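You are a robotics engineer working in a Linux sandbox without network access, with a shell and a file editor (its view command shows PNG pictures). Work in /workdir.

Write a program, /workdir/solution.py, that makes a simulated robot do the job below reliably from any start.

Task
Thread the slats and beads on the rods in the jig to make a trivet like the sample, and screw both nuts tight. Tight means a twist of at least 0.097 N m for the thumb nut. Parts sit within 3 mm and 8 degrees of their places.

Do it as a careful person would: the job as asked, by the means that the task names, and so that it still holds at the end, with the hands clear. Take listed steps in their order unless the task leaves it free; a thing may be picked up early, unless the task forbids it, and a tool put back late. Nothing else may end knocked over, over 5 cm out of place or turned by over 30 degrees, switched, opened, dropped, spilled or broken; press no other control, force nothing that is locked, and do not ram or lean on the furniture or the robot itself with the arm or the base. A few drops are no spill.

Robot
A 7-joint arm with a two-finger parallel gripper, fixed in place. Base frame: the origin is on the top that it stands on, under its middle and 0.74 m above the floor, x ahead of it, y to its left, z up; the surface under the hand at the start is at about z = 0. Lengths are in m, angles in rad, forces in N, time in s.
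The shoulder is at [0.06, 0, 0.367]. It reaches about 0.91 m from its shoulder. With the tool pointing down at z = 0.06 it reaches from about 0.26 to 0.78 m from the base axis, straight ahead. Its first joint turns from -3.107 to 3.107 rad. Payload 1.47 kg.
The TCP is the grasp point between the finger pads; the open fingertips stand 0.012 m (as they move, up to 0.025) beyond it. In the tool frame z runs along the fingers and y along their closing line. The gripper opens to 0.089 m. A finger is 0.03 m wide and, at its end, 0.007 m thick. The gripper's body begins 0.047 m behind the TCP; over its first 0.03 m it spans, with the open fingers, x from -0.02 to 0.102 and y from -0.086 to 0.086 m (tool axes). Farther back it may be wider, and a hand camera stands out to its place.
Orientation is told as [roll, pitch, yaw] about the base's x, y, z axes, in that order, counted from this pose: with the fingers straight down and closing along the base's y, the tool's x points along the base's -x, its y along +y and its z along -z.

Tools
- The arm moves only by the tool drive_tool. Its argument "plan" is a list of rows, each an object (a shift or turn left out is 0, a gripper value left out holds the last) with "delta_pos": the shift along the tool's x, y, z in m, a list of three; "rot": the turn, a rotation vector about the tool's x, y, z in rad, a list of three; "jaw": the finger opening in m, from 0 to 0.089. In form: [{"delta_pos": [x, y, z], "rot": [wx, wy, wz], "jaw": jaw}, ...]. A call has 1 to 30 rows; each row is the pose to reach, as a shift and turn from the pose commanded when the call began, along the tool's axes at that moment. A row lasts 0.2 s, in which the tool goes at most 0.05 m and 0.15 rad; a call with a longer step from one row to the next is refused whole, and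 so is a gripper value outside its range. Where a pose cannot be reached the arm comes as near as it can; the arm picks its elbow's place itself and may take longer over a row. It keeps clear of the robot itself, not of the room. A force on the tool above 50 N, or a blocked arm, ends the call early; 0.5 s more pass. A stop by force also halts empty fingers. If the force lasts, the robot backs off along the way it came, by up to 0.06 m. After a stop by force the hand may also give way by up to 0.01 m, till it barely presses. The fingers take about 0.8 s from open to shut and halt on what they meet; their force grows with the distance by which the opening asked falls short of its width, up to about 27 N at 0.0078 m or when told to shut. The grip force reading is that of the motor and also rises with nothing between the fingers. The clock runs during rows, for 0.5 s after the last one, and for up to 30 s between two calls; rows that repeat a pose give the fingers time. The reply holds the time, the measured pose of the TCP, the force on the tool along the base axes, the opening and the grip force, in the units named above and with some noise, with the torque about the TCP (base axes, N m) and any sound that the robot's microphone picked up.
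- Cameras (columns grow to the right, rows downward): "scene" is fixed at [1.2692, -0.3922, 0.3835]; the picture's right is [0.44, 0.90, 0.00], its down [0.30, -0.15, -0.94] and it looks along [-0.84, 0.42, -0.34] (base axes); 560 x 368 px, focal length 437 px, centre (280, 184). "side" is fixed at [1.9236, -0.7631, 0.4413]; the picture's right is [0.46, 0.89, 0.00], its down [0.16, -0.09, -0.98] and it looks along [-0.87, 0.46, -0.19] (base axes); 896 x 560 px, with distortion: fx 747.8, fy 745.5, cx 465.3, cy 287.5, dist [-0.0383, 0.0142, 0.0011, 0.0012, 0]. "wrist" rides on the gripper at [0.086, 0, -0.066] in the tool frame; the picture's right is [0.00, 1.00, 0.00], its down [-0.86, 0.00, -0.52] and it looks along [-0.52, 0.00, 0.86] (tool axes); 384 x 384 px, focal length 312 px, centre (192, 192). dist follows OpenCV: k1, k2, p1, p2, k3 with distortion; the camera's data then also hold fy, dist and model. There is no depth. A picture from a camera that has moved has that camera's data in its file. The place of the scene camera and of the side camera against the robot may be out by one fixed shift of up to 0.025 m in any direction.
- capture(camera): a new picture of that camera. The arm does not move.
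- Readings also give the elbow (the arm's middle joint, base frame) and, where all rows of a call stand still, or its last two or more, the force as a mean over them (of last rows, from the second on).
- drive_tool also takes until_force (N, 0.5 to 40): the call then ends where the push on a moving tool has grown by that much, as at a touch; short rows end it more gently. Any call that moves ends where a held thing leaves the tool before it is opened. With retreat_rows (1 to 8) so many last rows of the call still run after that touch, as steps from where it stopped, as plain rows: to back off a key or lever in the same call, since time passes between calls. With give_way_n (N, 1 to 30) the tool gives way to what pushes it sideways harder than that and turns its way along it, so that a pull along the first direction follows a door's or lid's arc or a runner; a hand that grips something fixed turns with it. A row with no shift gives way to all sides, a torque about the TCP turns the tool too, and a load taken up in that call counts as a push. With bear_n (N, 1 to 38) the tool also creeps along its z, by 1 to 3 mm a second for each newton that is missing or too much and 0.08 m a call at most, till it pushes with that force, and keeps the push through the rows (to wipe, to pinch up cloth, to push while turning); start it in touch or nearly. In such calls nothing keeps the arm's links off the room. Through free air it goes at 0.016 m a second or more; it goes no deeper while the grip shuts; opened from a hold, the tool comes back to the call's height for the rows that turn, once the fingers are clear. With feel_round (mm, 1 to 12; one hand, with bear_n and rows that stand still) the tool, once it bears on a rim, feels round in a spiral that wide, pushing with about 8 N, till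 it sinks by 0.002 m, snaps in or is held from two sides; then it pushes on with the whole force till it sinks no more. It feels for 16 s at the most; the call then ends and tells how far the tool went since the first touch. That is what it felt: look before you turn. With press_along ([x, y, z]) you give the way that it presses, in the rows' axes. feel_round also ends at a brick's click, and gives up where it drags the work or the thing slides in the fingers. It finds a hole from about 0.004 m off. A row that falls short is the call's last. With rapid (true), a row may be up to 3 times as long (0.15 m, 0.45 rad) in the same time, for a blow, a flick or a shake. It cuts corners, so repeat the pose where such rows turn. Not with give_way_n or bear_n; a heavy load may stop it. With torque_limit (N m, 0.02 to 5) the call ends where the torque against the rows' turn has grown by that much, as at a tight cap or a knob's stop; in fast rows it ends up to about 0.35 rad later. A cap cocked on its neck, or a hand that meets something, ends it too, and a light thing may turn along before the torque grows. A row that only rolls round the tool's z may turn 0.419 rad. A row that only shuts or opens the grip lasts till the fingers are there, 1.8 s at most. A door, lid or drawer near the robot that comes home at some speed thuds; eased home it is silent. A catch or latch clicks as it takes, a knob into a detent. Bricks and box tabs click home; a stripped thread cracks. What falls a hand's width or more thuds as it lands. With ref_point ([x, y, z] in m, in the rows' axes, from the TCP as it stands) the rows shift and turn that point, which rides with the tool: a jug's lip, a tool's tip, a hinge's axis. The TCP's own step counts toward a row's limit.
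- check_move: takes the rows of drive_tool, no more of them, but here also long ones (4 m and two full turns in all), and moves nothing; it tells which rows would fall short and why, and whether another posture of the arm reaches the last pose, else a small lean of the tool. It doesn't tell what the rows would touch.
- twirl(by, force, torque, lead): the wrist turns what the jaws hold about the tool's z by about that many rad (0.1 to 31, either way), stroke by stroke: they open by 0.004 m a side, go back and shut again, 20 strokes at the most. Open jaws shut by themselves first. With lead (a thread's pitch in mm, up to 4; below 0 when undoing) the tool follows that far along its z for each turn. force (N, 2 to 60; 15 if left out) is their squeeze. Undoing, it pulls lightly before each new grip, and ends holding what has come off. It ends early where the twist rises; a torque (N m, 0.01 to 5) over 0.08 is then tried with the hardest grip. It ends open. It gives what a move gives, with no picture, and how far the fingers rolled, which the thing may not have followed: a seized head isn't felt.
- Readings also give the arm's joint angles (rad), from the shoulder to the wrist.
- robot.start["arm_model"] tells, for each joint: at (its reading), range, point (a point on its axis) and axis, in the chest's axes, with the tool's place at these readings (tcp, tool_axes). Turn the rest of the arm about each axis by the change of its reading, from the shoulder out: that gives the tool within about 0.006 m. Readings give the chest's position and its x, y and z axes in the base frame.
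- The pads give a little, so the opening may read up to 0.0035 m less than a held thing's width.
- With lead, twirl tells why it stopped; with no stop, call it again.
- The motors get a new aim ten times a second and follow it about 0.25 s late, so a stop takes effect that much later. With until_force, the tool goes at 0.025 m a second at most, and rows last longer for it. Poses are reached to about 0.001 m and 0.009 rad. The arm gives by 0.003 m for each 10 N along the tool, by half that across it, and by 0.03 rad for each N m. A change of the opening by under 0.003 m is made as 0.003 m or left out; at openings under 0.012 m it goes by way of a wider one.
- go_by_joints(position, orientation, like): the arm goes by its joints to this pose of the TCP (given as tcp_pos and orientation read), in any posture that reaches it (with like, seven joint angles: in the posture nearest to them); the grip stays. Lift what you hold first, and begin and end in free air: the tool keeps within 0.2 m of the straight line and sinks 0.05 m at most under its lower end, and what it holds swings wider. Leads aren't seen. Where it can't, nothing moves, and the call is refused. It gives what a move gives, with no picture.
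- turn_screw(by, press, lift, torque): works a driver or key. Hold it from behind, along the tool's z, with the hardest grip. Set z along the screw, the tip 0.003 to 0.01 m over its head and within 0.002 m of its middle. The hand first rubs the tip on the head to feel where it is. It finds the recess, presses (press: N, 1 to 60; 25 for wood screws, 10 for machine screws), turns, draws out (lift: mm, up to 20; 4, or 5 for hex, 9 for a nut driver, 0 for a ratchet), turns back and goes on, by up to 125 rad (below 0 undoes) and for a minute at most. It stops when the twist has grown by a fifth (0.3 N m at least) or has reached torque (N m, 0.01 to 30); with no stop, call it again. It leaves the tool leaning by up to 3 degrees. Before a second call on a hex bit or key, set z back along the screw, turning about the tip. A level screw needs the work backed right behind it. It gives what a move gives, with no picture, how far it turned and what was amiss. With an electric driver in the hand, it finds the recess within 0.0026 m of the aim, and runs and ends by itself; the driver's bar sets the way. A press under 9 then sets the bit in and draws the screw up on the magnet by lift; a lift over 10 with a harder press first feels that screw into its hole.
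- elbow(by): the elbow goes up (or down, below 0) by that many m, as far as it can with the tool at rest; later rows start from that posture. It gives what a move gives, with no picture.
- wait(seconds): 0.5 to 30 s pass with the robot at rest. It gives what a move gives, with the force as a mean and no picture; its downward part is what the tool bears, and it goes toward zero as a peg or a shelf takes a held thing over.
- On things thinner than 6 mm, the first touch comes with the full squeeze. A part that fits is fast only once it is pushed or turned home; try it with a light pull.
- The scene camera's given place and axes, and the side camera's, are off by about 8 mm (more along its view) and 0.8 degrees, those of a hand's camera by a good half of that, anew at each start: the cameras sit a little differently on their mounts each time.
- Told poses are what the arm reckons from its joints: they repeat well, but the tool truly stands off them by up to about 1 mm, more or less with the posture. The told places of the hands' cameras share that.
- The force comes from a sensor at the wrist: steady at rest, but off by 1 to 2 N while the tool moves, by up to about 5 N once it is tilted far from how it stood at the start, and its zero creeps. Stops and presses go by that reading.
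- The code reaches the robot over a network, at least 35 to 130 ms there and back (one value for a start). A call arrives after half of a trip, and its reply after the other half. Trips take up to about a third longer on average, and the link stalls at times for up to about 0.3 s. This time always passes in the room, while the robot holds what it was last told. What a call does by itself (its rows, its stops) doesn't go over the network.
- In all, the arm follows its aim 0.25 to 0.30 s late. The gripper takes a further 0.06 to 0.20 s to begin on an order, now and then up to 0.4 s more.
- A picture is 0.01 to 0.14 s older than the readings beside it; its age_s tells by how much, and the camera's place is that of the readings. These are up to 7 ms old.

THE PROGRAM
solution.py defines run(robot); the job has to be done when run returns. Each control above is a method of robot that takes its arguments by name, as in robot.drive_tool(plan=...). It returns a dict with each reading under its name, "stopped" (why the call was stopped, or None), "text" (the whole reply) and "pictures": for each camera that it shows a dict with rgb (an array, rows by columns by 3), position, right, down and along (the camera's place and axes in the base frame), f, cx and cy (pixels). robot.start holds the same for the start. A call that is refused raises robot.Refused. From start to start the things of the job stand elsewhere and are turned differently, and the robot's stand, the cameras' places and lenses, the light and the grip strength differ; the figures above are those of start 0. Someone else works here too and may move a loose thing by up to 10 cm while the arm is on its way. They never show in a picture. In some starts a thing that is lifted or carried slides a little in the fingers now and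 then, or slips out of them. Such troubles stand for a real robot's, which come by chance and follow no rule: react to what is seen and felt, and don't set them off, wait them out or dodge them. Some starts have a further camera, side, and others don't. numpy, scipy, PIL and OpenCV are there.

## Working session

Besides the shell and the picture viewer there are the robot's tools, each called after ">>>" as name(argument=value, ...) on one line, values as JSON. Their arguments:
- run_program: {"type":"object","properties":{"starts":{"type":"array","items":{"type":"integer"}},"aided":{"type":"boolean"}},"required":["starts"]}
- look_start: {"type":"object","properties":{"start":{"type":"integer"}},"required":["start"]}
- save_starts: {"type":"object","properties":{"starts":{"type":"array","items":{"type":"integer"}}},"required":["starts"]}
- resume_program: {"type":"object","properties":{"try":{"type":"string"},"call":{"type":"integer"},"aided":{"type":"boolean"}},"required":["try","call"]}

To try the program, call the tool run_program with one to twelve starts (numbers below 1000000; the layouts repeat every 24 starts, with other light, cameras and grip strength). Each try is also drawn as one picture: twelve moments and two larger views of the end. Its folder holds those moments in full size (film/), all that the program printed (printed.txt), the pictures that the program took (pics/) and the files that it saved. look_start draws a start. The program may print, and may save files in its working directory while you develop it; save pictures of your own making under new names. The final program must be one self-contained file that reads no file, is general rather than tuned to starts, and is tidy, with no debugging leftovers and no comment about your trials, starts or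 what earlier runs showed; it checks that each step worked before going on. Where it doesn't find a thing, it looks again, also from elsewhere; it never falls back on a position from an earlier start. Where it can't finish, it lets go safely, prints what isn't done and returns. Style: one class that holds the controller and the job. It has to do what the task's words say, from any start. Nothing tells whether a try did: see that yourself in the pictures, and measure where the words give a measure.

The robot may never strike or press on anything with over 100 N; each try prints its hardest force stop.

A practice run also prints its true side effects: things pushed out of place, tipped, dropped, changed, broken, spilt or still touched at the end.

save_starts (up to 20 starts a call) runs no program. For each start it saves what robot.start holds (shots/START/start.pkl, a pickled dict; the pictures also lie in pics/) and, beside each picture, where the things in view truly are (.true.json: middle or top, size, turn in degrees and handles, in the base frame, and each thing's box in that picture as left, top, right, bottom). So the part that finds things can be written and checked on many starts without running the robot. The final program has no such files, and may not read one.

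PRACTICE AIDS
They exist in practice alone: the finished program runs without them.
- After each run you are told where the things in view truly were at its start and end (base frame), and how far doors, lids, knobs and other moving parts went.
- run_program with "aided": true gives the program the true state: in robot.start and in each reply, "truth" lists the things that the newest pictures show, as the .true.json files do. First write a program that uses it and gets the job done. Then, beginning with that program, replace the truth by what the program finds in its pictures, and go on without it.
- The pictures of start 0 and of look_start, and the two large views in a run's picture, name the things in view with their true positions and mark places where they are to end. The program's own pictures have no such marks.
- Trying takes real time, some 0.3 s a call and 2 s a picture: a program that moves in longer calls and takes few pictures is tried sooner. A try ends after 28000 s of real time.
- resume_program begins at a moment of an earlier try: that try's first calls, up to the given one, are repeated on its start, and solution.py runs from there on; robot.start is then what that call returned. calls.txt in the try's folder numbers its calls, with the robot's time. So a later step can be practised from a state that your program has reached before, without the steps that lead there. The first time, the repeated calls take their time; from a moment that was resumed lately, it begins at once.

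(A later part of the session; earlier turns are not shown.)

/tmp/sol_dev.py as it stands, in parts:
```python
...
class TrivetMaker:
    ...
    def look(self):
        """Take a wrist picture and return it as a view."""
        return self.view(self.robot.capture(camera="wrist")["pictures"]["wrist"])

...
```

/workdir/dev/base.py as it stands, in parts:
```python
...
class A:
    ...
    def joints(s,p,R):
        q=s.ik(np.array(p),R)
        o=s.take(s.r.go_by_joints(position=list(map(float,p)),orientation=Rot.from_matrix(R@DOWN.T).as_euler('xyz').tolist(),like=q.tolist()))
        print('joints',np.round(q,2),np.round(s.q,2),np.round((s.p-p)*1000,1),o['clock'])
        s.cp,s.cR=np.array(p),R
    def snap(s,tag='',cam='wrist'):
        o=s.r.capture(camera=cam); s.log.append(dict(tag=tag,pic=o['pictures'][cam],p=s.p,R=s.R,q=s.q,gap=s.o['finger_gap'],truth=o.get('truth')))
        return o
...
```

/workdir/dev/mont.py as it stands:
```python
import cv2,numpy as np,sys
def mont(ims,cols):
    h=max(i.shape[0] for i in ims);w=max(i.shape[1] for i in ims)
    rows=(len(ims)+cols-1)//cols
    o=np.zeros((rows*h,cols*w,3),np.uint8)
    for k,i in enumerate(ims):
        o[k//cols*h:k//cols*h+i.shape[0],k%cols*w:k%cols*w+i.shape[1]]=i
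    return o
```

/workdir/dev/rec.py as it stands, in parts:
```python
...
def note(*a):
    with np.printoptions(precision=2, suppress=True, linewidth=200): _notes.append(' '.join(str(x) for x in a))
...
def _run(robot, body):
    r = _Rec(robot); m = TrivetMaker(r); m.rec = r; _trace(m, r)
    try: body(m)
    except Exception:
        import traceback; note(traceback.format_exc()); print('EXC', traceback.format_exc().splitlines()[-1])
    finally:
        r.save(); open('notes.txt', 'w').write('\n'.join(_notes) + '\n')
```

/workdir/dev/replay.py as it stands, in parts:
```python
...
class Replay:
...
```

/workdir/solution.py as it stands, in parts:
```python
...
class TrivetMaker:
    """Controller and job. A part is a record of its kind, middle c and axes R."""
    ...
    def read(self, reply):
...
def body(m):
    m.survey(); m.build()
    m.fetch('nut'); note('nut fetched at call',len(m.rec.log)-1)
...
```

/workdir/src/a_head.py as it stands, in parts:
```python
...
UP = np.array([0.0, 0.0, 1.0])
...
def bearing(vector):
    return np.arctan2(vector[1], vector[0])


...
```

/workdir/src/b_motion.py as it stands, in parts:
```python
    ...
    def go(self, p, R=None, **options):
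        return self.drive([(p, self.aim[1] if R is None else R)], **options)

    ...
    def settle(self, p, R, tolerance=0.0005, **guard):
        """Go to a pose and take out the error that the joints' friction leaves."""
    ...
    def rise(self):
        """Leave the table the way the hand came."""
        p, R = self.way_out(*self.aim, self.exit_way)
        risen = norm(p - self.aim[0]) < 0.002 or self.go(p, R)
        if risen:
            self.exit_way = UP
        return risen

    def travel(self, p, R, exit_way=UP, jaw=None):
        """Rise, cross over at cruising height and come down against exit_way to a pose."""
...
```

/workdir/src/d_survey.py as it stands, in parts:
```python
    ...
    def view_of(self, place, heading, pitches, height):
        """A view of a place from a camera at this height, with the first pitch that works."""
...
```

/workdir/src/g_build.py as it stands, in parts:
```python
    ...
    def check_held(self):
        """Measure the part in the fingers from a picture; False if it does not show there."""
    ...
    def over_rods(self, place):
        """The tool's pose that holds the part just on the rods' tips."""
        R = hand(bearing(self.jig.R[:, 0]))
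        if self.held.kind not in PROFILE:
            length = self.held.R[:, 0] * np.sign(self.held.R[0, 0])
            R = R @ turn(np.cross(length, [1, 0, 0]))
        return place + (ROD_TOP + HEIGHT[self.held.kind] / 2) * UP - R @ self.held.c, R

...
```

```bash
cd /workdir && cat src/f_handle.py src/g_build.py; cat dev/rec.py dev/e4.py dev/mk.sh dev/dbg.py
```

```text
    # ------------------------------------------------------------------ handling

    def holding(self):
        """Whether the part is still between the fingers."""
        if self.held and self.gap < WIDTH[self.held.kind] - 0.005:
            self.held = None
        return self.held is not None

    def placed(self, part, p, R):
        """A part given in tool axes, in the base frame."""
        return Record(**{**vars(part), "c": p + R @ part.c, "R": R @ part.R})

    def taken(self, part, p, R):
        """A part given in the base frame, in tool axes."""
        return Record(**{**vars(part), "c": (part.c - p) @ R, "R": R.T @ part.R})

    def inspect(self, part):
        """Hover over a part and measure it. Returns the grip for it, or None if it is gone."""
        for _ in range(3):
            grip = self.grip_for(part)
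            if not grip:
                return None
            hover = grip.p + 0.045 * grip.exit_way
            near = norm(self.p - hover) < 0.008 and norm(turn_vector(self.R.T @ grip.R)) < 0.15
            if not (self.go(hover, grip.R, jaw=grip.gap) if near
                    else self.travel(hover, grip.R, grip.exit_way, grip.gap)):
                return None
            view = self.look()
            seen = self.attitude(part, part.views + [view])
            close = self.fit(seen, [view], np.r_[abs(seen.R[2]) < 0.7, 0, 0, 0] * 0.005, (3, 2, 2))
            if close.match < 0.5 or norm(close.c - seen.c) > 0.004:
                return None
            change = turn_vector(part.R.T @ close.R)
            if part.kind in PROFILE:
                change = np.cross(part.R[:, 2], close.R[:, 2])
            elif seen.upright == part.upright:
                change = turn_vector(self.face_up(part.R).T @ self.face_up(close.R))
            grip.p = grip.p + close.c - part.c
            steady = (norm(close.c - part.c) < 0.003 and close.upright == part.upright
                      and norm(change) < (0.2 if part.kind in PROFILE else 0.04))
            vars(part).update(vars(close))
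            if steady:
                return grip
        return None

    def pick(self, part):
        """Take a part from where it lies. False if that did not work."""
        grip = self.inspect(part)
        if not grip:
            return False
        self.settle(grip.p + 0.02 * grip.exit_way, grip.R, 0.0007, until_force=6)
        down = self.go(self.aim[0] - 0.02 * grip.exit_way, until_force=6, step=0.004)
        if not down and norm(self.p - grip.p) > 0.003:
            return False
        self.set_jaw(0)
        if not -0.003 < self.gap - WIDTH[part.kind] < 0.007:
            self.set_jaw(grip.gap)
            return False
        self.loose = [other for other in self.loose if other is not part]
        self.held = self.taken(part, self.p, self.R)
        self.held.c[1] = 0
        self.held.square = grip.square and self.gap < WIDTH[part.kind] + 0.0013
        if part.kind not in PROFILE and self.held.square:
            self.held.R = np.round(self.held.R)
        return True

    def put_down(self):
        """Set the held part on a bare spot, standing it up if it was taken for that."""
        part, level = self.held, self.R
        if part.kind in PROFILE:
            lean = turn(-bearing(level[:, 0]) * UP) @ level
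            dome_forward = part.R[0, 2] > 0 or part.kind == "bead"
            if not part.upright and part.c[0] < -0.005 and dome_forward:
                lean = hand(0, np.pi / 3)
        else:
            faces = self.face_up(level @ part.R)
            lean = faces.T @ level
            lean = turn(-np.round(bearing(lean[:, 0]) / np.pi) * np.pi * UP) @ lean
            if not part.upright and part.square:
                lean = hand(0, 0, 0.92)
        spot = self.best_pose(self.clear_spots(lean), self.obstacles())
        if not spot:
            raise RuntimeError("there is no bare spot to set a part on")
        if not self.travel(spot.p + 0.012 * spot.exit_way, spot.R, spot.exit_way) or not self.holding():
            return
        self.go(spot.p - 0.004 * UP, until_force=3, step=0.002)
        part = self.placed(part, self.p, self.R)
        self.let_go()
        part.views = []
        self.loose.append(part)

    def let_go(self):
        self.set_jaw(0.03)
        self.held = None

    # ------------------------------------------------------------------ building

    def check_held(self):
        """Measure the part in the fingers from a picture; False if it does not show there."""
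        view = self.look()
        part = self.placed(self.held, view.p, view.R)
        if part.kind in PROFILE:
            part.R = view.R * [1, -1, -1]
            best = self.fit(part, [view], [0.01, 0.001, 0, 0, 0, 0], (10, 6, 3, 2, 2))
        else:
            best = self.fit(part, [view], [0.01, 0.0005, 0.001, 0, 0, 0.005], holes=True)
            for x, pitch in product((0, -0.004, 0.004, -0.008, 0.008), (0, -0.06, 0.06, -0.12, 0.12)):
                if best.match > 0.62:
                    break
                slid = Record(**{**vars(part), "c": part.c + x * part.R[:, 0], "R": part.R @ turn([0, pitch, 0])})
                slid = self.fit(slid, [view], [0.01, 0.0005, 0.003, 0, 0.1, 0.005], holes=True)
                best = slid if slid.support > 1.1 * best.support else best
        if best.match > 0.5:
            self.held = self.taken(best, view.p, view.R)
        return best.match > 0.5

    def over_rods(self, place):
        """The tool's pose that holds the part just on the rods' tips."""
        R = hand(bearing(self.jig.R[:, 0]))
        if self.held.kind not in PROFILE:
            length = self.held.R[:, 0] * np.sign(self.held.R[0, 0])
            R = R @ turn(np.cross(length, [1, 0, 0]))
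        return place + (ROD_TOP + HEIGHT[self.held.kind] / 2) * UP - R @ self.held.c, R

    def start_on_rods(self, place, depth):
        """Bring the held part over its place and lower it by depth past the rods' tips."""
        p, R = self.over_rods(place)
        if not self.travel(p + 0.03 * UP - 0.07 * self.jig.R[:, 1], R):
            return False
        for x, y in ((0, 0), (0, 0), (2, 0), (-2, 0), (0, 2), (0, -2), (3.5, 0), (-3.5, 0)):
            if not (self.holding() and self.check_held()):
                return False
            p, R = self.over_rods(place + self.jig.R @ [x, y, 0] / 1000)
            self.go(p + 0.015 * UP, R)
            self.settle(p + 0.006 * UP, R, until_force=4)
            if self.go(self.aim[0] - (0.006 + depth) * UP, until_force=4, step=0.002):
                return self.holding()
            felt = self.p[2] - ROD_TOP - HEIGHT[self.held.kind] / 2
            if self.held.kind in PROFILE and abs(felt - self.held.c[2]) < 0.012:
                self.held.c[2] = felt
            self.go(self.aim[0] + 0.03 * UP)
        return False

    def thread(self, place, seat):
        """Thread the held part, carry it down as far as the hand can follow, and let it go."""
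        if not self.start_on_rods(place, 0.005):
            return False
        p, R = self.aim
        points = np.vstack([lattice(rod + seat * UP, rod + ROD_TOP * UP, 0.004) for rod in self.rods])
        lowest = seat + 0.0015 + HEIGHT[self.held.kind] / 2 - (R @ self.held.c)[2]
        while p[2] > lowest and self.clearance(p - 0.004 * UP, R, self.gap, points) > 0.002:
            p = p - 0.001 * UP
        self.go(p, until_force=6, step=0.005)
        self.let_go()
        self.rise()
        return True

    def on_stack(self, kind, place, seat):
        """Look from the side at a part that was threaded; None if it does not show."""
        part = Record(kind=kind, c=place + (seat + HEIGHT[kind] / 2) * UP, R=self.jig.R)
        for side in (-1.5, -0.9):
            for view in self.view_of(part.c, bearing(self.jig.R[:, 0]) + side, (-0.3, 0), 0.29):
                if kind in PROFILE:
                    seen = self.fit(part, [view], [0.001, 0.001, 0.001, 0, 0, 0], (3, 2, 2))
                else:
                    seen = self.fit(part, [view], [0.001, 0.0003, 0.003, 0.02, 0.03, 0.003])
                if seen.match > 0.45:
                    return seen
        return None

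    def seated(self, kind, place, seat):
        seen = self.on_stack(kind, place, seat)
        return seen is not None and abs(self.surface(seen)[:, 2].max() - seat - HEIGHT[kind]) < 0.004

    def screw(self, rod):
        """Set the held nut on a rod and turn it tight."""
        return False

    def fetch(self, kind):
        """Get a part of this kind into the fingers, upright and gripped squarely."""
        for _ in range(8):
            parts = [part for part in self.loose if part.kind == kind]
            if parts:
                part = min(parts, key=lambda part: norm(part.c - self.jig.c))
                if self.pick(part):
                    if self.held.upright and self.held.square:
                        return
                    self.put_down()
                    if not self.short_of(kind):
                        continue
            self.take_stock(self.overview())
        raise RuntimeError(f"no {kind} part could be picked up")

    def add(self, kind, rods):
        """Add one part to the stack, on the rods with these numbers."""
        place, seat = np.mean([self.rods[k] for k in rods], 0), max(self.stack[k] for k in rods)
        for _ in range(5):
            self.fetch(kind)
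            if self.thread(place, seat) and (self.seated(kind, place, seat) or True):
                self.wanted[kind] -= 1
                for k in rods:
                    self.stack[k] = seat + HEIGHT[kind]
                return
            if self.holding():
                self.put_down()
            self.take_stock(self.overview())
        raise RuntimeError(f"a {kind} part could not be threaded")

    def build(self):
        for colour in ORDER:
            self.add("bead", [0])
            self.add("bead", [1])
            self.add(colour, [0, 1])



import pickle as _pickle, time as _time
class _Rec:
    """dev only: records every call"""
    def __init__(s, robot):
        s._r = robot; s.start = robot.start; s.Refused = robot.Refused
        s.log = [('start', {}, s._pack(robot.start))]
    def _pack(s, o):
        o = dict(o); o['pictures'] = {k: {**v, 'rgb': cv2.imencode('.png', v['rgb'])[1]} for k, v in o.get('pictures', {}).items() if k != 'side'}
        return o
    def __getattr__(s, name):
        def f(**kw):
            try: o = getattr(s._r, name)(**kw)
            except s.Refused as e: note('    REFUSED', name, str(e)[:200]); s.log.append(('refused', kw, {'pictures': {}})); raise
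            s.log.append((name, kw, s._pack(o))); return o
        return f
    def save(s): _pickle.dump(s.log, open('rec.pkl', 'wb'))
_notes = []
def note(*a):
    with np.printoptions(precision=2, suppress=True, linewidth=200): _notes.append(' '.join(str(x) for x in a))
def _fmt(x):
    if isinstance(x, Record):
        if hasattr(x, 'kind'):
            t = np.degrees(np.arccos(min(1, abs(x.R[2, 2]))))
            return '%s%s t%.0f m%.2f h%.2f v%d' % (x.kind, (x.c * 1000).round(1), t, getattr(x, 'match', -1), getattr(x, 'holes', -1), len(getattr(x, 'views', [])))
        if hasattr(x, 'cost'):
            return 'pose%s tilt %.0f gap %.0f cost %.1f room %.1f sq %s' % ((x.p * 1000).round(0), np.degrees(np.arccos(-x.R[2, 2] * 0.999999)), x.gap * 1000, x.cost, x.room * 1000, getattr(x, 'square', None))
    if isinstance(x, np.ndarray) and x.size < 4: return str((x * 1000).round(1))
    if isinstance(x, (list, np.ndarray)) and len(x) > 2: return '[%d]' % len(x)
    if isinstance(x, float): return '%.4f' % x
    return str(x)[:40]
def _trace(m, r):
    depth = [0]
    def wrapm(name, extra=None):
        f = getattr(m, name, None)
        if f is None: return
        def g(*a, **k):
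            depth[0] += 1; t = _time.process_time()
            try: o = f(*a, **k)
            finally: depth[0] -= 1
            with np.printoptions(suppress=True):
                note(' ' * depth[0] + '#%d %s(%s) -> %s' % (len(r.log) - 1, name, ', '.join(_fmt(x) for x in a), _fmt(o)), extra() if extra else '', '[%.0fs]' % (_time.process_time() - t) if _time.process_time() - t > 8 else '')
            return o
        setattr(m, name, g)
    for n in ('inspect', 'put_down', 'thread', 'seated', 'screw', 'add', 'start_on_rods', 'on_stack', 'grip_for', 'press_home'): wrapm(n)
    wrapm('pick', lambda: 'gap %.1f held %s' % (m.gap * 1000, _fmt(m.held)))
    wrapm('check_held', lambda: _fmt(m.held))
    wrapm('measure_jig', lambda: 'mount %s rods %s %s' % ((m.mount * 1000).round(1), _fmt(m.rods[0]), _fmt(m.rods[1])))
    wrapm('take_stock', lambda: ''.join('\n      ' + _fmt(p) for p in m.loose))
    sw = m.swing
    def swing(p, R):
        n = len(r.log); o = sw(p, R)
        if not o or r.log[-1][0] != 'go_by_joints' or abs(m.joints[2]) > 0.3: note('    #%d swing' % (len(r.log) - 1), o, r.log[-1][0], p * 1000, m.joints, str(m.reply['stopped'])[:90])
        return o
    m.swing = swing
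    d = m.drive
    def drive(*a, **k):
        o = d(*a, **k)
        if not o: note('    #%d drive stopped at' % (len(r.log) - 1), m.p * 1000, 'aim', a[0][-1][0] * 1000, 'F', m.force, str(m.reply['stopped'])[:90])
        return o
    m.drive = drive
def _run(robot, body):
    r = _Rec(robot); m = TrivetMaker(r); m.rec = r; _trace(m, r)
    try: body(m)
    except Exception:
        import traceback; note(traceback.format_exc()); print('EXC', traceback.format_exc().splitlines()[-1])
    finally:
        r.save(); open('notes.txt', 'w').write('\n'.join(_notes) + '\n')
def body(m):
    m.survey(); m.build()
    m.fetch('nut'); note('nut fetched at call',len(m.rec.log)-1)
def run(robot): _run(robot,body)
#!/bin/bash
# build solution.py from src (+ optional experiment file)
cd /workdir
if [ -n "$1" ]; then cat src/[a-y]_*.py dev/rec.py $1 > solution.py; else cat src/*.py > solution.py; fi
python3 -m py_compile solution.py
from maps import *
import os
def state(r,fresh=False):
    """maker after calibration (cached) and a function giving the view of call i"""
    R=Replay(r); f=f'/tmp/state_{r}.pkl'
    m=TrivetMaker(R)
    if os.path.exists(f) and not fresh: vars(m).update(pickle.load(open(f,'rb')))
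    else:
        m.take_stock=lambda v: None
        m.survey(); del m.take_stock
        pickle.dump({k:v for k,v in vars(m).items() if k!='robot'},open(f,'wb'))
    def view(i):
        j=max(k for k in range(i) if 'finger_gap' in R.log[k][2]); m.read(R.log[j][2])
        pic=unpack(R.log[i][2])['pictures']['wrist']; v=m.view(pic); v.rgb=pic['rgb']; v.i=i; return v
    m.log=R.log; m.caps=[i for i,l in enumerate(R.log) if l[0]=='capture']
    return m,view
def over(m,v,parts,k=3,w=60,at=None):
    c=m.project(v,parts[0].c) if at is None else np.array(at); x0,y0=(c-w).round().astype(int)
    rgb=v.rgb.copy(); rgb[~v.clear]=rgb[~v.clear]*0.75+[0,0,30]
    im=cv2.resize(cv2.getRectSubPix(rgb,(2*w+1,2*w+1),(float(x0+w),float(y0+w)))[...,::-1],None,fx=k,fy=k,interpolation=cv2.INTER_CUBIC)
    im=(255*(im/255.)**0.7).astype(np.uint8)
    for p,col in zip(parts,((0,0,255),(0,255,0),(255,255,0))):
        own,_=m.outline(v,p)
        for q in m.project(v,own@p.R.T+p.c): cv2.circle(im,tuple(((q-[x0,y0]+0.5)*k).astype(int)),1,col,-1)
    cv2.putText(im,str(v.i),(3,14),0,0.5,(0,255,255),1)
    return im
def save(ims,cols,name='dbg'): cv2.imwrite(f'/workdir/view/{name}.png',mont(ims,cols))
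np.set_printoptions(precision=2,suppress=True,linewidth=180)
```

```bash
cd /workdir && ls runs/013_start1 runs/013_start1/film | head -50; cat dev/truth.py dev/maps.py dev/replay.py dev/caps.py; ls shots | head -40
```

```text
runs/013_start1:
calls.txt
film
film.png
notes.txt
pics
printed.txt
rec.pkl
solution.py

runs/013_start1/film:
00_0s.png
01_34s.png
02_79s.png
03_104s.png
04_148s.png
05_211s.png
06_295s.png
07_407s.png
08_562s.png
09_657s.png
10_771s.png
11_885s.png
import json,pickle,glob,numpy as np
def truth(s):
    T={}
    for f in glob.glob(f'/workdir/shots/{s}/pics/*.true.json'):
        for t in json.load(open(f))['things']:
            T[(t['name'],tuple(t['centre']))]=t
    return sorted(T.values(),key=lambda t:t['name'])
if __name__=='__main__':
  for s in range(24):
    d=pickle.load(open(f'/workdir/shots/{s}/start.pkl','rb'))
    T=truth(s)
    print('==',s,d['tcp_pos'],d['orientation'],d['chest position'],list(d['pictures']),d['pictures']['wrist']['f'], len(T))
    print('  beads',' '.join('(%.0f,%.0f,%.0f%s)'%(*(np.array(t['centre'])*1000),'' if t['tilt']==0 else ' T%d'%t['tilt']) for t in T if 'bead' in t['name']))
    print('  nuts',' '.join('(%.0f,%.0f,%.0f%s)'%(*(np.array(t['centre'])*1000),'' if t['tilt']==0 else ' T%d'%t['tilt']) for t in T if 'nut' in t['name']))
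    print('  slats',' '.join('%s(%.0f,%.0f,%.0f y%d%s)'%(t['name'][0],*(np.array(t['centre'])*1000),t['yaw'],'' if t['tilt']==0 else ' T%d'%t['tilt']) for t in T if 'slat' in t['name']))
    print('  sizes',{(t['name'],tuple(t['size'])) for t in T})
import sys;sys.path.insert(0,'/workdir/dev')
from replay import *
from mont import mont
S=load_src(); sys.modules['sol']=S; globals().update({k:v for k,v in vars(S).items() if not k.startswith('__')})
def surveyed(r):
    R=Replay(r); m=TrivetMaker(R); views=[]; look=m.look
    def lk():
        v=look(); v.rgb=unpack(R.log[R.i][2])['pictures']['wrist']['rgb']; views.append(v); return v
    m.look=lk
    try: m.survey()
    except EOFError as e: print(r,e)
    del m.look
    return m,views
def draw(m,k=700):
    n=int(1.1*k); im=np.zeros((n,n,3),np.uint8)
    def px(P):
        q=(np.atleast_2d(P)-m.jig.c)@m.jig.R
        return np.c_[n/2-q[:,1]*k,n/2-q[:,0]*k].round().astype(int).clip(0,n-1)
    for x,y in px(m.free_table): im[y-1:y+2,x-1:x+2]=(110,80,60)
    sc=m.scenery[np.argsort(m.scenery[:,2])]
    for (x,y),z in zip(px(sc),sc[:,2]): im[y-1:y+2,x-1:x+2]=(60,140,190) if z<0.03 else (0,int(min(255,z*1100)),255-int(min(255,z*1100)))
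    for p in m.loose:
        col={'bead':(255,255,255),'nut':(0,255,255),'pale':(180,255,180),'dark':(255,0,255)}[p.kind]
        cv2.polylines(im,[cv2.convexHull(px(m.surface(p)))],True,col,1)
        if p.seen<3 or p.match<0.7: cv2.putText(im,'%d/%.0f'%(p.seen,p.match*100),tuple(px(p.c)[0]+[6,0]),0,0.35,col)
    return im
if __name__=='__main__':
    ims=[]
    for r in sys.argv[1:]:
        m,v=surveyed(r); im=draw(m); cv2.putText(im,r,(5,20),0,0.6,(255,255,255)); ims.append(im)
    cv2.imwrite('/workdir/view/maps.png',mont(ims,2))
import sys,pickle,cv2,numpy as np,glob,importlib.util
sys.path.insert(0,'/workdir/dev')
def load_src():
    src=''.join(open(f).read() for f in sorted(glob.glob('/workdir/src/[a-y]_*.py')))
    open('/tmp/sol_dev.py','w').write(src)
    sp=importlib.util.spec_from_file_location('sol','/tmp/sol_dev.py');m=importlib.util.module_from_spec(sp);sp.loader.exec_module(m);return m
def unpack(o):
    o=dict(o);o['pictures']={k:{**v,'rgb':cv2.imdecode(v['rgb'],1)} for k,v in o['pictures'].items()};return o
class Replay:
    Refused=KeyError
    def __init__(s,run):
        s.log=pickle.load(open(f'/workdir/runs/{run}/rec.pkl','rb'));s.start=unpack(s.log[0][2]);s.i=0
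    def __getattr__(s,name):
        def f(**kw):
            s.i+=1
            if s.i<len(s.log) and s.log[s.i][0]=='refused': raise KeyError('refused')
            if s.i>=len(s.log) or s.log[s.i][0]!=name: raise EOFError(f'replay diverged at {s.i}: {name}')
            return unpack(s.log[s.i][2])
        return f
import sys;sys.path.insert(0,'/workdir/dev')
from replay import *
from mont import mont
# caps.py run first last cols [x0 y0 x1 y1 scale]
r=sys.argv[1];a,b,cols=map(int,sys.argv[2:5]);crop=list(map(float,sys.argv[5:])) or [0,0,384,384,1]
R=Replay(r);caps=[(i,unpack(o)) for i,(n,k,o) in enumerate(R.log) if n=='capture']
ims=[]
for i,o in caps[a:(b or None)]:
    im=list(o['pictures'].values())[0]['rgb'][int(crop[1]):int(crop[3]),int(crop[0]):int(crop[2]),::-1]
    im=cv2.resize(im,None,fx=crop[4],fy=crop[4],interpolation=cv2.INTER_CUBIC if crop[4]>1 else cv2.INTER_AREA)
    im=(255*(im/255.)**0.75).astype(np.uint8)
    cv2.putText(im,str(i),(3,14),0,0.5,(0,255,255),1);ims.append(im)
cv2.imwrite('/workdir/view/caps.png',mont(ims,cols));print(len(caps))
0
1
10
11
12
13
14
15
16
17
18
19
2
20
21
22
23
3
4
5
6
7
8
9
```

```bash
cd /workdir && python3 dev/truth.py | grep -v sizes | cut -c1-330; cat runs/013_start1/printed.txt | tail -30
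```

```text
== 0 [0.4008, 0.3528, 0.3651] [0.0, 0.0, 0.0] [0.0001, 0.0002, 0.3669] ['scene', 'wrist', 'side'] 311.6 16
  beads (456,18,6) (410,212,6) (482,194,6) (604,220,6) (520,158,6) (399,-101,6) (578,-63,6) (656,-8,6) (530,-12,6)
  nuts (640,239,9) (637,-43,9)
  slats d(794,-60,14 y118 T8) d(860,115,15 y-68 T12) p(704,-54,8 y92) p(892,-53,17 y-107 T17) p(744,219,8 y18)
== 1 [0.3872, -0.3245, 0.3494] [0.0, 0.002, 0.0] [-0.0, -0.0002, 0.3668] ['scene', 'wrist', 'side'] 311.6 16
  beads (389,-200,6) (304,-259,6) (441,-188,6) (393,66,6) (337,72,6) (390,-6,6) (349,-114,6) (502,97,6) (182,-284,6) (301,-22,18)
  nuts (492,-27,9)
  slats d(773,105,8 y-18) d(827,13,15 y-10 T6) p(761,-263,8 y4) p(620,-166,8 y101) p(603,64,8 y91)
== 2 [0.3973, -0.2057, 0.3168] [-0.002, 0.0, 0.003] [-0.0001, -0.0001, 0.367] ['scene', 'wrist', 'side'] 311.6 16
  beads (359,-273,6) (213,-74,6) (557,13,6) (221,-138,6) (745,-100,6) (504,-278,6) (459,-183,6) (426,30,6) (501,-172,6) (390,-121,18)
  nuts (415,67,9)
  slats d(713,95,8 y-23) d(855,104,8 y-87) p(653,-258,8 y-160) p(855,-44,16 y19 T3) p(662,1,8 y162)
== 3 [0.3116, 0.2799, 0.2608] [0.0, 0.0, 0.0] [0.0002, -0.0, 0.367] ['scene', 'wrist', 'side'] 311.6 16
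  beads (360,145,6) (422,46,6) (428,-211,6) (80,-195,6) (464,137,6) (559,-148,6) (287,-200,6) (605,-104,6) (264,87,6) (440,-134,6)
  nuts (565,27,9)
  slats d(738,38,18 y152) d(719,209,8 y-27) p(782,-217,8 y7) p(717,-155,18 y173) p(560,230,8 y64)
== 4 [0.4069, -0.2241, 0.3619] [0.0, 0.0, 0.0] [0.0, 0.0001, 0.367] ['scene', 'wrist', 'side'] 311.6 16
  beads (333,-237,6) (539,-139,6) (496,-186,6) (164,-60,6) (368,42,6) (402,-132,6) (180,-103,6) (436,-174,6) (140,-181,6) (271,62,6)
  nuts (260,-113,21)
  slats d(584,-280,8 y-177) d(577,76,8 y146) p(668,-166,13 y-9 T4) p(778,-47,18 y12) p(729,101,8 y74 T90)
== 5 [0.4237, -0.3073, 0.2729] [0.002, -0.002, 0.0] [-0.0, 0.0001, 0.367] ['scene', 'wrist', 'side'] 311.6 16
  beads (301,55,6) (492,-171,6) (659,-128,6) (462,112,6) (182,-216,6) (445,-202,6) (439,-136,6) (258,-252,6) (527,-157,6) (339,21,6)
  nuts (393,67,9)
  slats d(754,-207,8 y146) d(848,143,8 y-126) p(739,-85,16 y-3 T6) p(597,17,8 y12) p(621,143,8 y-66)
== 6 [0.0384, -0.4789, 0.3448] [-0.002, 0.0, 0.0] [-0.0001, 0.0001, 0.3671] ['scene', 'wrist', 'side'] 311.6 16
  beads (219,-505,6) (220,-188,6) (183,-90,6) (325,-270,6) (264,-223,6) (73,-406,6) (141,-418,6) (259,-575,6) (162,-458,6) (135,-487,6)
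  nuts (402,-333,9)
  slats d(404,-748,8 y101) d(533,-620,16 y-2 T8) p(472,-316,8 y-36) p(282,-611,8 y51) p(621,-451,8 y-143)
== 7 [0.4165, -0.029, 0.3702] [0.0, 0.0, 0.0] [-0.0, -0.0001, 0.367] ['scene', 'wrist', 'side'] 311.6 16
  beads (431,-220,6) (463,-163,6) (476,84,6) (368,-138,6) (406,-103,6) (348,61,6) (412,143,6) (414,53,6) (289,87,6) (339,-203,6)
  nuts (206,-214,9)
  slats d(587,-165,8 y13) d(733,169,8 y93) p(838,-48,16 y-7 T6) p(680,-232,8 y167) p(584,69,8 y-35)
== 8 [0.3235, -0.2371, 0.3536] [0.0, 0.002, 0.0] [-0.0001, -0.0001, 0.367] ['scene', 'wrist', 'side'] 311.6 16
  beads (128,-412,6) (479,-309,6) (367,-272,6) (92,-278,18) (308,-442,6) (58,-234,18) (88,-184,18) (288,-469,6) (243,-300,6) (412,-229,6)
  nuts (510,-354,9)
  slats d(331,-552,8 y-104) d(477,-458,8 y44) p(477,-648,18 y157) p(567,-279,8 y105) p(645,-546,17 y-157 T16)
== 9 [0.4261, -0.2149, 0.3585] [0.002, 0.0, 0.0] [0.0, 0.0002, 0.3671] ['scene', 'wrist', 'side'] 311.6 16
  beads (416,133,6) (610,95,6) (499,-132,6) (382,-187,6) (532,92,6) (255,-138,7 T90) (239,-83,6) (571,-142,6) (323,110,6) (482,131,6)
  nuts (408,-97,21)
  slats d(564,-85,8 y179) d(821,56,16 y21 T7) p(835,-186,13 y17 T4) p(862,-51,18 y-158) p(753,209,8 y-164)
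== 10 [0.2536, -0.3282, 0.3152] [0.0, 0.002, 0.002] [-0.0, 0.0001, 0.3669] ['scene', 'wrist', 'side'] 311.6 16
  beads (386,-154,6) (456,-156,6) (403,64,6) (168,15,6) (399,-246,6) (496,-200,6) (357,-14,6) (366,-204,6) (482,100,6) (423,13,6)
  nuts (226,-288,9)
  slats d(863,-158,8 y-89 T90) d(761,113,8 y120) p(746,-294,8 y172) p(579,2,8 y11) p(591,-202,8 y-56)
== 11 [0.4532, 0.0947, 0.3175] [0.0, 0.0, 0.0] [0.0001, 0.0001, 0.367] ['scene', 'wrist', 'side'] 311.6 16
  beads (424,28,6) (244,-234,6) (172,-164,6) (410,-185,6) (417,-226,6) (648,21,6) (139,-244,6) (394,-123,6) (493,63,6) (331,36,6)
  nuts (524,-258,9)
  slats d(710,-186,14 y-84 T11) d(861,-66,16 y3 T7) p(528,-175,8 y-36) p(863,-174,13 y117 T6) p(631,111,8 y142)
== 12 [0.447, -0.1205, 0.2828] [0.0, 0.0, 0.002] [-0.0, -0.0001, 0.367] ['scene', 'wrist', 'side'] 311.6 16
  beads (406,-399,6) (441,-438,6) (259,1,6) (493,-235,6) (430,-135,6) (480,-460,6) (320,-297,6) (545,-406,6) (393,-360,6) (424,-88,6)
  nuts (254,-309,9)
  slats d(640,-268,8 y127) d(658,-475,18 y115) p(318,-408,8 y-35) p(545,-574,13 y-23 T5) p(742,-254,8 y-45)
== 13 [0.3491, 0.2693, 0.3024] [0.0, 0.002, -0.002] [0.0001, -0.0001, 0.3671] ['scene', 'wrist', 'side'] 311.6 16
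  beads (231,-94,18) (539,62,6) (423,66,6) (298,-202,6) (335,141,6) (227,144,6) (397,-97,6) (456,51,6) (343,-78,18) (309,-68,18)
  nuts (466,-149,9)
  slats d(872,-132,16 y158 T6) d(799,212,8 y58) p(569,-181,8 y153) p(720,-63,17 y-4 T7) p(505,172,8 y134)
== 14 [0.3369, -0.2756, 0.3219] [-0.003, 0.0, 0.0] [-0.0002, 0.0001, 0.367] ['scene', 'wrist', 'side'] 311.6 16
  beads (373,-22,6) (355,-125,6) (509,91,6) (423,87,6) (257,-225,6) (485,-98,6) (297,-84,18) (540,-76,6) (582,71,6) (396,-44,6 T180)
  nuts (391,-130,9)
  slats d(736,-97,8 y-28) d(821,37,18 y-155) p(676,-199,8 y24) p(646,155,8 y150) p(774,197,8 y-99)
== 15 [-0.0188, -0.3944, 0.3183] [0.0, 0.0, 0.0] [-0.0, 0.0001, 0.3671] ['scene', 'wrist', 'side'] 311.6 16
  beads (38,-231,6) (55,-306,6) (308,-525,6) (439,-125,6) (197,-408,6) (194,-178,18) (263,-390,6) (106,-318,6) (430,-275,6)
  nuts (96,-192,9) (462,-202,9)
  slats d(337,-392,8 y-44) d(543,-339,8 y159) p(342,-481,8 y-44) p(470,-676,14 y-171 T7) p(701,-367,8 y29)
== 16 [0.38, 0.1244, 0.3699] [0.0, 0.002, -0.001] [0.0001, -0.0, 0.367] ['scene', 'wrist', 'side'] 311.6 16
  beads (207,102,6) (643,358,6) (249,372,6) (261,429,6) (389,85,6) (198,202,18) (203,392,6) (370,264,6) (597,321,6) (146,245,6)
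  nuts (461,248,9)
  slats d(696,455,8 y-56) d(457,649,8 y-95) p(376,732,8 y34) p(551,408,8 y38) p(310,573,8 y-8)
== 17 [0.3271, -0.227, 0.3335] [0.0, 0.0, 0.0] [0.0001, 0.0001, 0.367] ['scene', 'wrist', 'side'] 311.6 16
  beads (462,2,6) (396,222,6) (505,-26,6) (692,-58,6) (517,142,6) (519,236,6) (506,10,6) (531,272,6) (620,155,6) (496,-130,6)
  nuts (244,53,9)
  slats d(709,59,9 y-89 T14) d(826,247,8 y-15) p(888,-23,15 y79 T21) p(756,-118,8 y1) p(749,12,8 y-92)
== 18 [0.4583, 0.0655, 0.3148] [0.0, 0.0, 0.0] [0.0, 0.0, 0.3671] ['scene', 'wrist', 'side'] 311.6 16
  beads (201,-146,18) (299,-259,6) (277,55,6) (375,-59,6) (412,62,6) (412,-183,6) (339,47,6) (442,-134,6) (197,-192,18) (506,95,6)
  nuts (192,-77,21)
  slats d(783,-48,15 y-139 T8) d(800,122,8 y-152) p(724,-200,18 y56) p(531,-180,8 y-2) p(582,108,8 y121)
== 19 [0.1845, 0.4619, 0.2829] [0.0, 0.0, 0.002] [-0.0, -0.0, 0.3668] ['scene', 'wrist', 'side'] 311.6 16
  beads (324,287,6) (403,122,6) (519,307,6) (419,255,6) (318,54,6) (334,516,6) (452,298,6) (304,446,6) (297,364,6) (199,391,6)
  nuts (461,242,9)
  slats d(592,358,8 y-18) d(527,536,15 y-160 T6) p(705,438,14 y15 T9) p(357,599,8 y163) p(474,684,8 y0)
== 20 [0.2716, -0.3634, 0.2902] [0.0, 0.0, 0.0] [-0.0001, -0.0001, 0.3671] ['scene', 'wrist', 'side'] 311.6 16
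  beads (328,-65,18) (516,143,6) (494,-224,6) (302,51,6) (633,-136,6) (624,-200,6) (491,84,6) (222,-173,18) (530,62,6) (293,-57,18)
  nuts (191,-216,9)
  slats d(651,80,8 y-16) d(702,-50,8 y-98) p(846,-71,18 y8) p(639,234,8 y148) p(511,-119,8 y-170)
== 21 [0.2143, -0.4533, 0.2713] [0.0, 0.0, 0.0] [-0.0, 0.0002, 0.3671] ['scene', 'wrist', 'side'] 311.6 16
  beads (287,-296,6) (110,-501,6) (187,-420,6) (283,-244,6) (346,-330,6) (150,-58,6) (127,-324,18) (201,-87,6) (58,-303,18) (358,-236,6)
  nuts (148,-470,9)
  slats d(357,-510,8 y-144) d(360,-673,13 y152 T4) p(213,-520,8 y85) p(428,-274,8 y21) p(510,-427,8 y-45)
== 22 [0.4142, 0.2068, 0.3261] [0.0, 0.0, 0.0] [-0.0, -0.0, 0.367] ['scene', 'wrist', 'side'] 311.6 16
  beads (528,102,6) (331,23,18) (344,133,6) (573,-78,6) (389,178,6) (517,-46,6) (338,-155,6) (231,25,6) (232,-147,6) (436,122,6)
  nuts (249,-48,9)
  slats d(885,-106,16 y137 T8) d(724,-104,8 y79) p(661,128,8 y14) p(532,-144,8 y160) p(795,255,8 y103)
== 23 [0.2455, 0.3066, 0.3562] [-0.002, -0.002, 0.002] [-0.0002, 0.0001, 0.367] ['scene', 'wrist', 'side'] 311.6 16
  beads (515,-157,6) (282,-178,6) (530,-91,6) (573,130,6) (242,205,6) (188,133,6) (478,183,6) (407,216,6) (518,124,6)
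  nuts (515,201,9) (420,-119,9)
  slats d(677,-82,8 y65) d(585,271,8 y162) p(795,-109,15 y-54 T9) p(868,7,17 y173 T4) p(765,149,8 y-159 T90)
```

View /workdir/runs/013_start1/film.png

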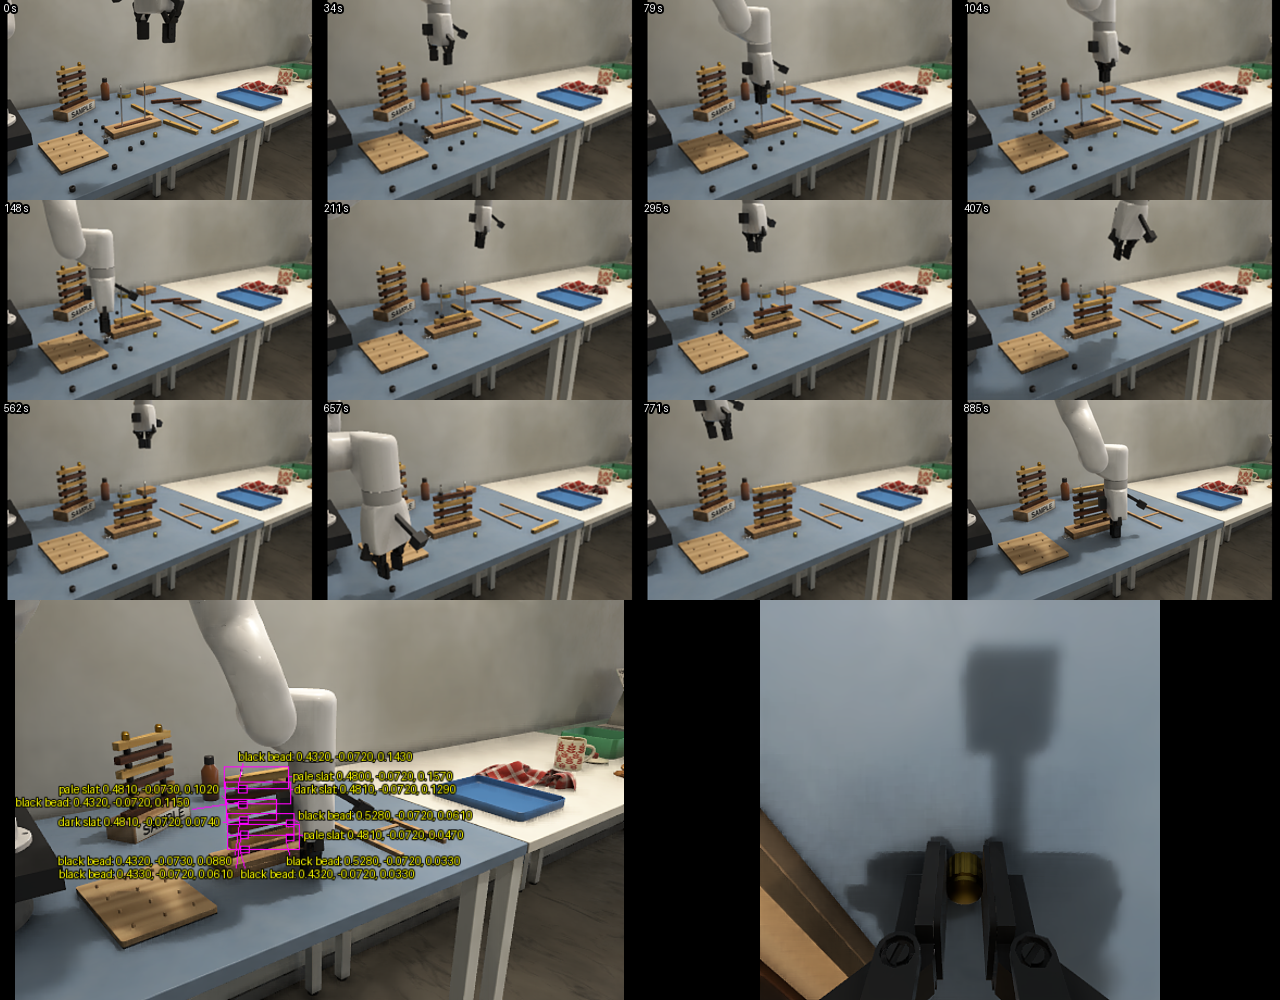

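```bash
cd /workdir/dev && cat > snap.py <<'EOF'
# snap.py run call : replay the run's own solution.py up to a call and pickle the maker's state
import sys,pickle,types
from replay import *
r,n=sys.argv[1],int(sys.argv[2])
src=open(f'/workdir/runs/{r}/solution.py').read()
M=types.ModuleType('sol'); exec(compile(src,'sol','exec'),M.__dict__)
R=Replay(r); R.log=R.log[:n+1]
m=M.TrivetMaker(R)
try: M.body.__globals__['note']=lambda *a:None; m.rec=R; M.body(m)
except EOFError as e: print(e)
print(R.i,m.wanted,m.stack,m.held and m.held.c)
pickle.dump({k:v for k,v in vars(m).items() if k not in('robot','rec')},open(f'/workdir/dev/snap_{r}_{n}.pkl','wb'))
EOF
time python3 snap.py 013_start1 655; ls -la *.pkl; tail -5 ../runs/013_start1/calls.txt
```

```text
655 {'bead': 0, 'nut': 2, 'pale': 0, 'dark': 0} [np.float64(0.16449999999999998), np.float64(0.16449999999999998)] [-0.00045072  0.          0.01910094]
-rw-r--r-- 1 agent agent 42375173 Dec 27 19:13 snap_013_start1_655.pkl
641 879.9 s drive_tool
642 879.9 s capture
643 881.8 s drive_tool
644 883.4 s drive_tool
645 884.8 s drive_tool
real	1m25.792s
user	1m27.862s
sys	0m0.380s
```

```bash
cd /workdir && cat > dev/e5.py <<'EOF'
def restore(m, f):
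    d = _pickle.load(open(f, 'rb'))
    for k, v in d.items():
        if k not in ('arm',): setattr(m, k, v)
    m.read(m.robot.start)
def show(m, tag):
    note(tag, m.p * 1000, 'gap %.1f' % (m.gap * 1000), 'F', m.force, 'T', np.array(m.reply['ft_torque']), 'j7 %.2f' % m.joints[6], 't', m.reply['clock'], '|', m.reply['stopped'])
def body(m):
    restore(m, '/workdir/dev/snap_013_start1_655.pkl')
    rod = m.rods[0]
    p, R = m.over_rods(rod)
    m.travel(p + 0.03 * UP - 0.07 * m.jig.R[:, 1], R)
    m.check_held()
    p, R = m.over_rods(rod)
    m.go(p + 0.015 * UP, R)
    m.settle(p + 0.006 * UP, R, until_force=4); show(m, 'over'); note('p', p * 1000)
    m.look()
    m.go(m.aim[0] - 0.02 * UP, until_force=3, step=0.002); show(m, 'touch')
    m.look()
    note('call', len(m.rec.log) - 1)
    for k in range(6):
        m.read(m.robot.twirl(by=6.28 if k < 2 else 31, lead=0.7, torque=0.13)); show(m, 'twirl')
        note(m.reply['text'])
        m.look()
        if m.reply['stopped']: break
    m.aim = (m.p, m.R)
    m.held = None
    m.rise()
    m.view_of(rod + 0.17 * UP, bearing(m.jig.R[:, 0]) - 1.5, (-0.3, 0), 0.29)
def run(robot):
    robot.start.setdefault('arm_model', _pickle.load(open('/workdir/shots/1/start.pkl', 'rb'))['arm_model'])
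    _run(robot, body)
EOF
dev/mk.sh dev/e5.py
```

```text
(no output)
```

>>> resume_program(try="013_start1", call=645, aided=true)

```text
start 1: the program ran to its end; ended at 989 s after 20 calls; force stops 0; side effects: none; picture: runs/014_start1/film.png
truly, at the start (base frame, m): black bead middle [0.389, -0.2, 0.006], turned -42.0 degrees; black bead middle [0.304, -0.259, 0.006], turned 152.0 degrees; pale slat middle [0.761, -0.263, 0.008], turned 4.0 degrees; black bead middle [0.441, -0.188, 0.006], turned -135.0 degrees; black bead middle [0.393, 0.066, 0.006], turned 100.0 degrees; dark slat middle [0.773, 0.105, 0.008], turned -18.0 degrees; black bead middle [0.337, 0.072, 0.006], turned 82.0 degrees; black bead middle [0.39, -0.006, 0.006], turned -20.0 degrees; pale slat middle [0.62, -0.166, 0.008], turned 101.0 degrees; black bead middle [0.349, -0.114, 0.006], turned -112.0 degrees; black bead middle [0.502, 0.097, 0.006], turned 152.0 degrees; dark slat middle [0.827, 0.013, 0.015], turned -10.0 degrees; black bead middle [0.182, -0.284, 0.006], turned -90.0 degrees; black bead middle [0.301, -0.022, 0.018], turned 20.0 degrees; pale slat middle [0.603, 0.064, 0.008], turned 91.0 degrees; thumb nut middle [0.492, -0.027, 0.009], turned 68.0 degrees
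truly, at the end (base frame, m): black bead middle [0.528, -0.072, 0.061], turned -45.0 degrees; black bead middle [0.432, -0.072, 0.128], turned -151.0 degrees; pale slat middle [0.858, -0.281, 0.008], turned 3.0 degrees; black bead middle [0.528, -0.072, 0.033], turned -131.0 degrees; black bead middle [0.432, -0.072, 0.088], turned 87.0 degrees; dark slat middle [0.48, -0.072, 0.074], turned 0.0 degrees; black bead middle [0.528, -0.072, 0.116], turned 67.0 degrees; black bead middle [0.432, -0.072, 0.033], turned 100.0 degrees; pale slat middle [0.48, -0.072, 0.047], turned 180.0 degrees; black bead middle [0.433, -0.072, 0.061], turned -92.0 degrees; black bead middle [0.528, -0.073, 0.088], turned 151.0 degrees; dark slat middle [0.827, 0.013, 0.015], turned -10.0 degrees; black bead middle [0.528, -0.072, 0.128], turned -23.0 degrees; black bead middle [0.432, -0.072, 0.116], turned 1.0 degrees; pale slat middle [0.48, -0.072, 0.102], turned 0.0 degrees; thumb nut middle [0.492, -0.027, 0.009], turned 68.0 degrees
```

```bash
cd /workdir && cat runs/014_start1/notes.txt | cut -c1-900; tail -22 runs/014_start1/calls.txt
```

```text
#4 check_held() -> True nut[-1.2 -0.6 19.1] t0 m0.97 h0.00 v11 
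over [432.7 -72.2 208.6] gap 14.9 F [ 0.5 -0.1  0.4] T [0.02 0.09 0.01] j7 -0.19 t 866.3 | None
p [432.52 -72.28 201.7 ]
    #9 drive stopped at [433.2 -72.1 201.4] aim [432.74 -71.78 188.33] F [0.1 0.1 0.8] stopped in row 6: the force on the tool changed by as much as was asked; the commanded pos
touch [433.2 -72.1 201.4] gap 14.9 F [0.1 0.1 0.8] T [-0.01  0.08  0.01] j7 -0.19 t 868.1 | stopped in row 6: the force on the tool changed by as much as was asked; the commanded pose now lies on the row's line, as far along as the tool got
call 10
twirl [432.3 -71.5 202. ] gap 23.2 F [0.5 0.2 0.4] T [-0.01  0.07  0.  ] j7 -0.18 t 895.7 | None
clock: 895.7
tcp_pos: [0.4323, -0.0715, 0.202]
orientation: [0.0, 0.0, 3.133]
ft_force: [0.5, 0.2, 0.4]
mean force: [0.39, 0.07, 0.47]
ft_torque: [-0.01, 0.07, 0.0]
finger_gap: 0.0232
grip_force: 0.0
joint angles: [-0.176, -0.093, -0.014, 2.545, 0.0, 0.691, -0.18]
elbow: [0.085, -0.0049, 0.664]
chest position: [-0.0, -0.0002, 0.3668]
chest axes: [[1.0, 0.0, 0.0], [0.0, 1.0, 0.0], [0.0, 0.0, 1.0]]
fingers rolled: 6.283
strokes: 4
twirl [432.9 -70.5 202.3] gap 22.0 F [0.4 0.  0.3] T [0.01 0.07 0.01] j7 -0.18 t 923.3 | None
clock: 923.3
tcp_pos: [0.4329, -0.0705, 0.2023]
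orientation: [-0.007, 0.005, 3.131]
ft_force: [0.4, 0.0, 0.3]
mean force: [0.36, -0.02, 0.32]
ft_torque: [0.01, 0.07, 0.01]
finger_gap: 0.022
grip_force: 0.0
joint angles: [-0.138, -0.094, -0.052, 2.546, 0.003, 0.686, -0.182]
elbow: [0.0839, -0.0059, 0.664]
chest position: [-0.0, -0.0002, 0.3668]
chest axes: [[1.0, 0.0, 0.0], [0.0, 1.0, 0.0], [0.0, 0.0, 1.0]]
fingers rolled: 6.283
strokes: 4
twirl [431.9 -69.5 207.7] gap 0.0 F [0.1 0.  0.3] T [0.01 0.07 0.  ] j7 -0.52 t 984.4 | the grip shut on nothing
clock: 984.4
tcp_pos: [0.4319, -0.0695, 0.2077]
orientation: [-0.012, 0.005, -2.817]
ft_force: [0.1, 0.0, 0.3]
mean force: [0.52, 0.08, 1.56]
ft_torque: [0.01, 0.07, 0.0]
finger_gap: 0.0
grip_force: 20.8
joint angles: [-0.08, -0.108, -0.112, 2.539, 0.002, 0.71, -0.515]
elbow: [0.08, -0.007, 0.6642]
chest position: [-0.0, -0.0002, 0.3668]
chest axes: [[1.0, 0.0, 0.0], [0.0, 1.0, 0.0], [0.0, 0.0, 1.0]]
fingers rolled: 15.359
strokes: 6
stopped: the grip shut on nothing
644 856.9 s drive_tool
645 858.3 s drive_tool
646 860.7 s drive_tool
647 861.9 s go_by_joints
648 863.0 s drive_tool
649 863.1 s capture
650 864.3 s drive_tool
651 865.3 s drive_tool
652 866.3 s drive_tool
653 866.3 s capture
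654 868.1 s drive_tool
655 868.1 s capture
656 895.7 s twirl
657 895.7 s capture
658 923.3 s twirl
659 923.3 s capture
660 984.4 s twirl
661 984.4 s capture
662 985.6 s drive_tool
663 988.0 s go_by_joints
664 989.0 s drive_tool
665 989.1 s capture
```

View /workdir/runs/014_start1/film.png

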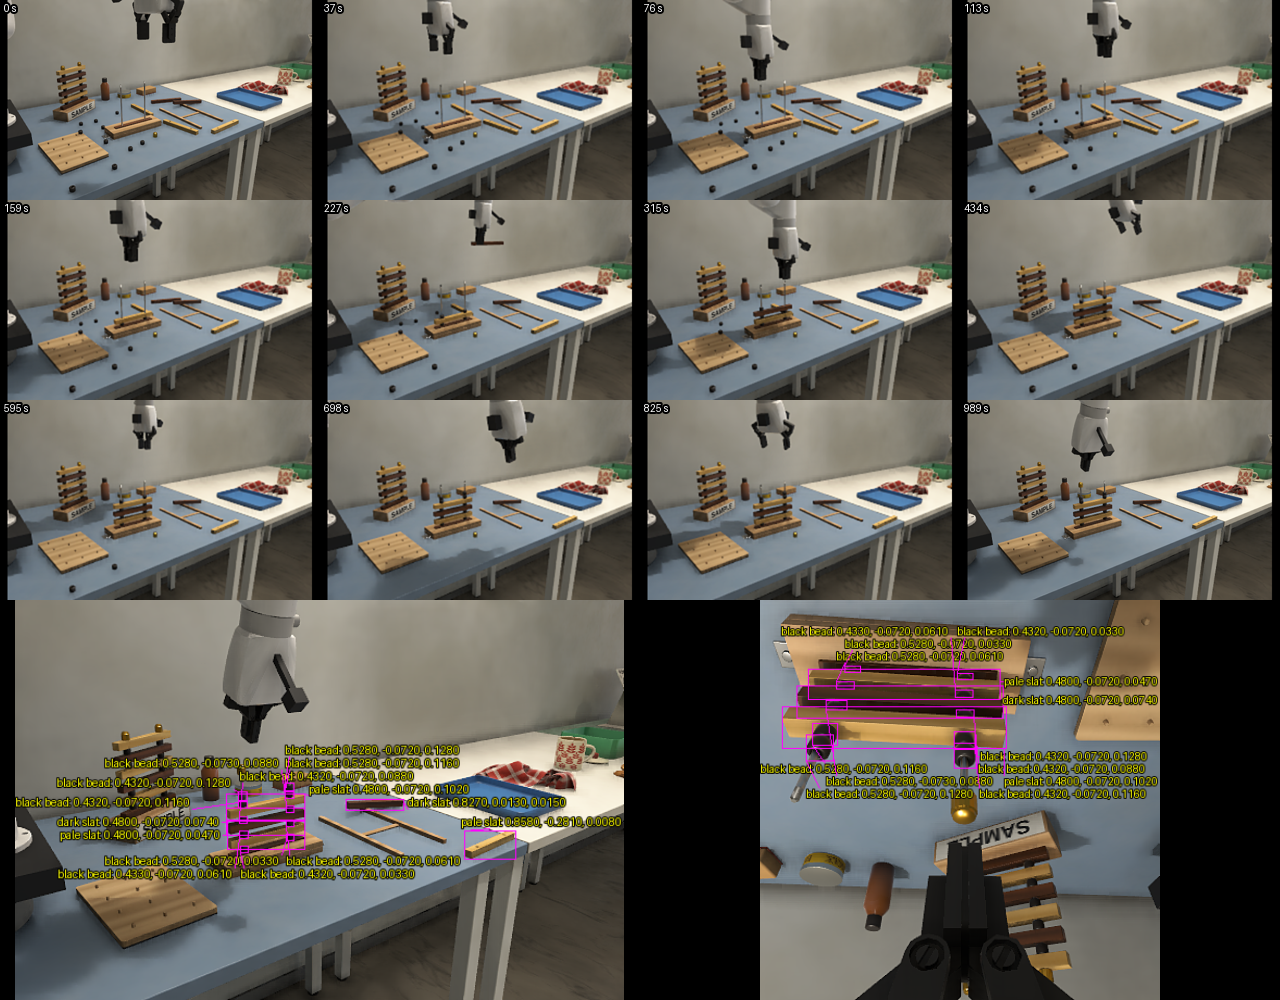

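```bash
cd /workdir/dev && python3 caps.py 014_start1 1 0 3 100 160 290 350 2.2
```

```text
7
```

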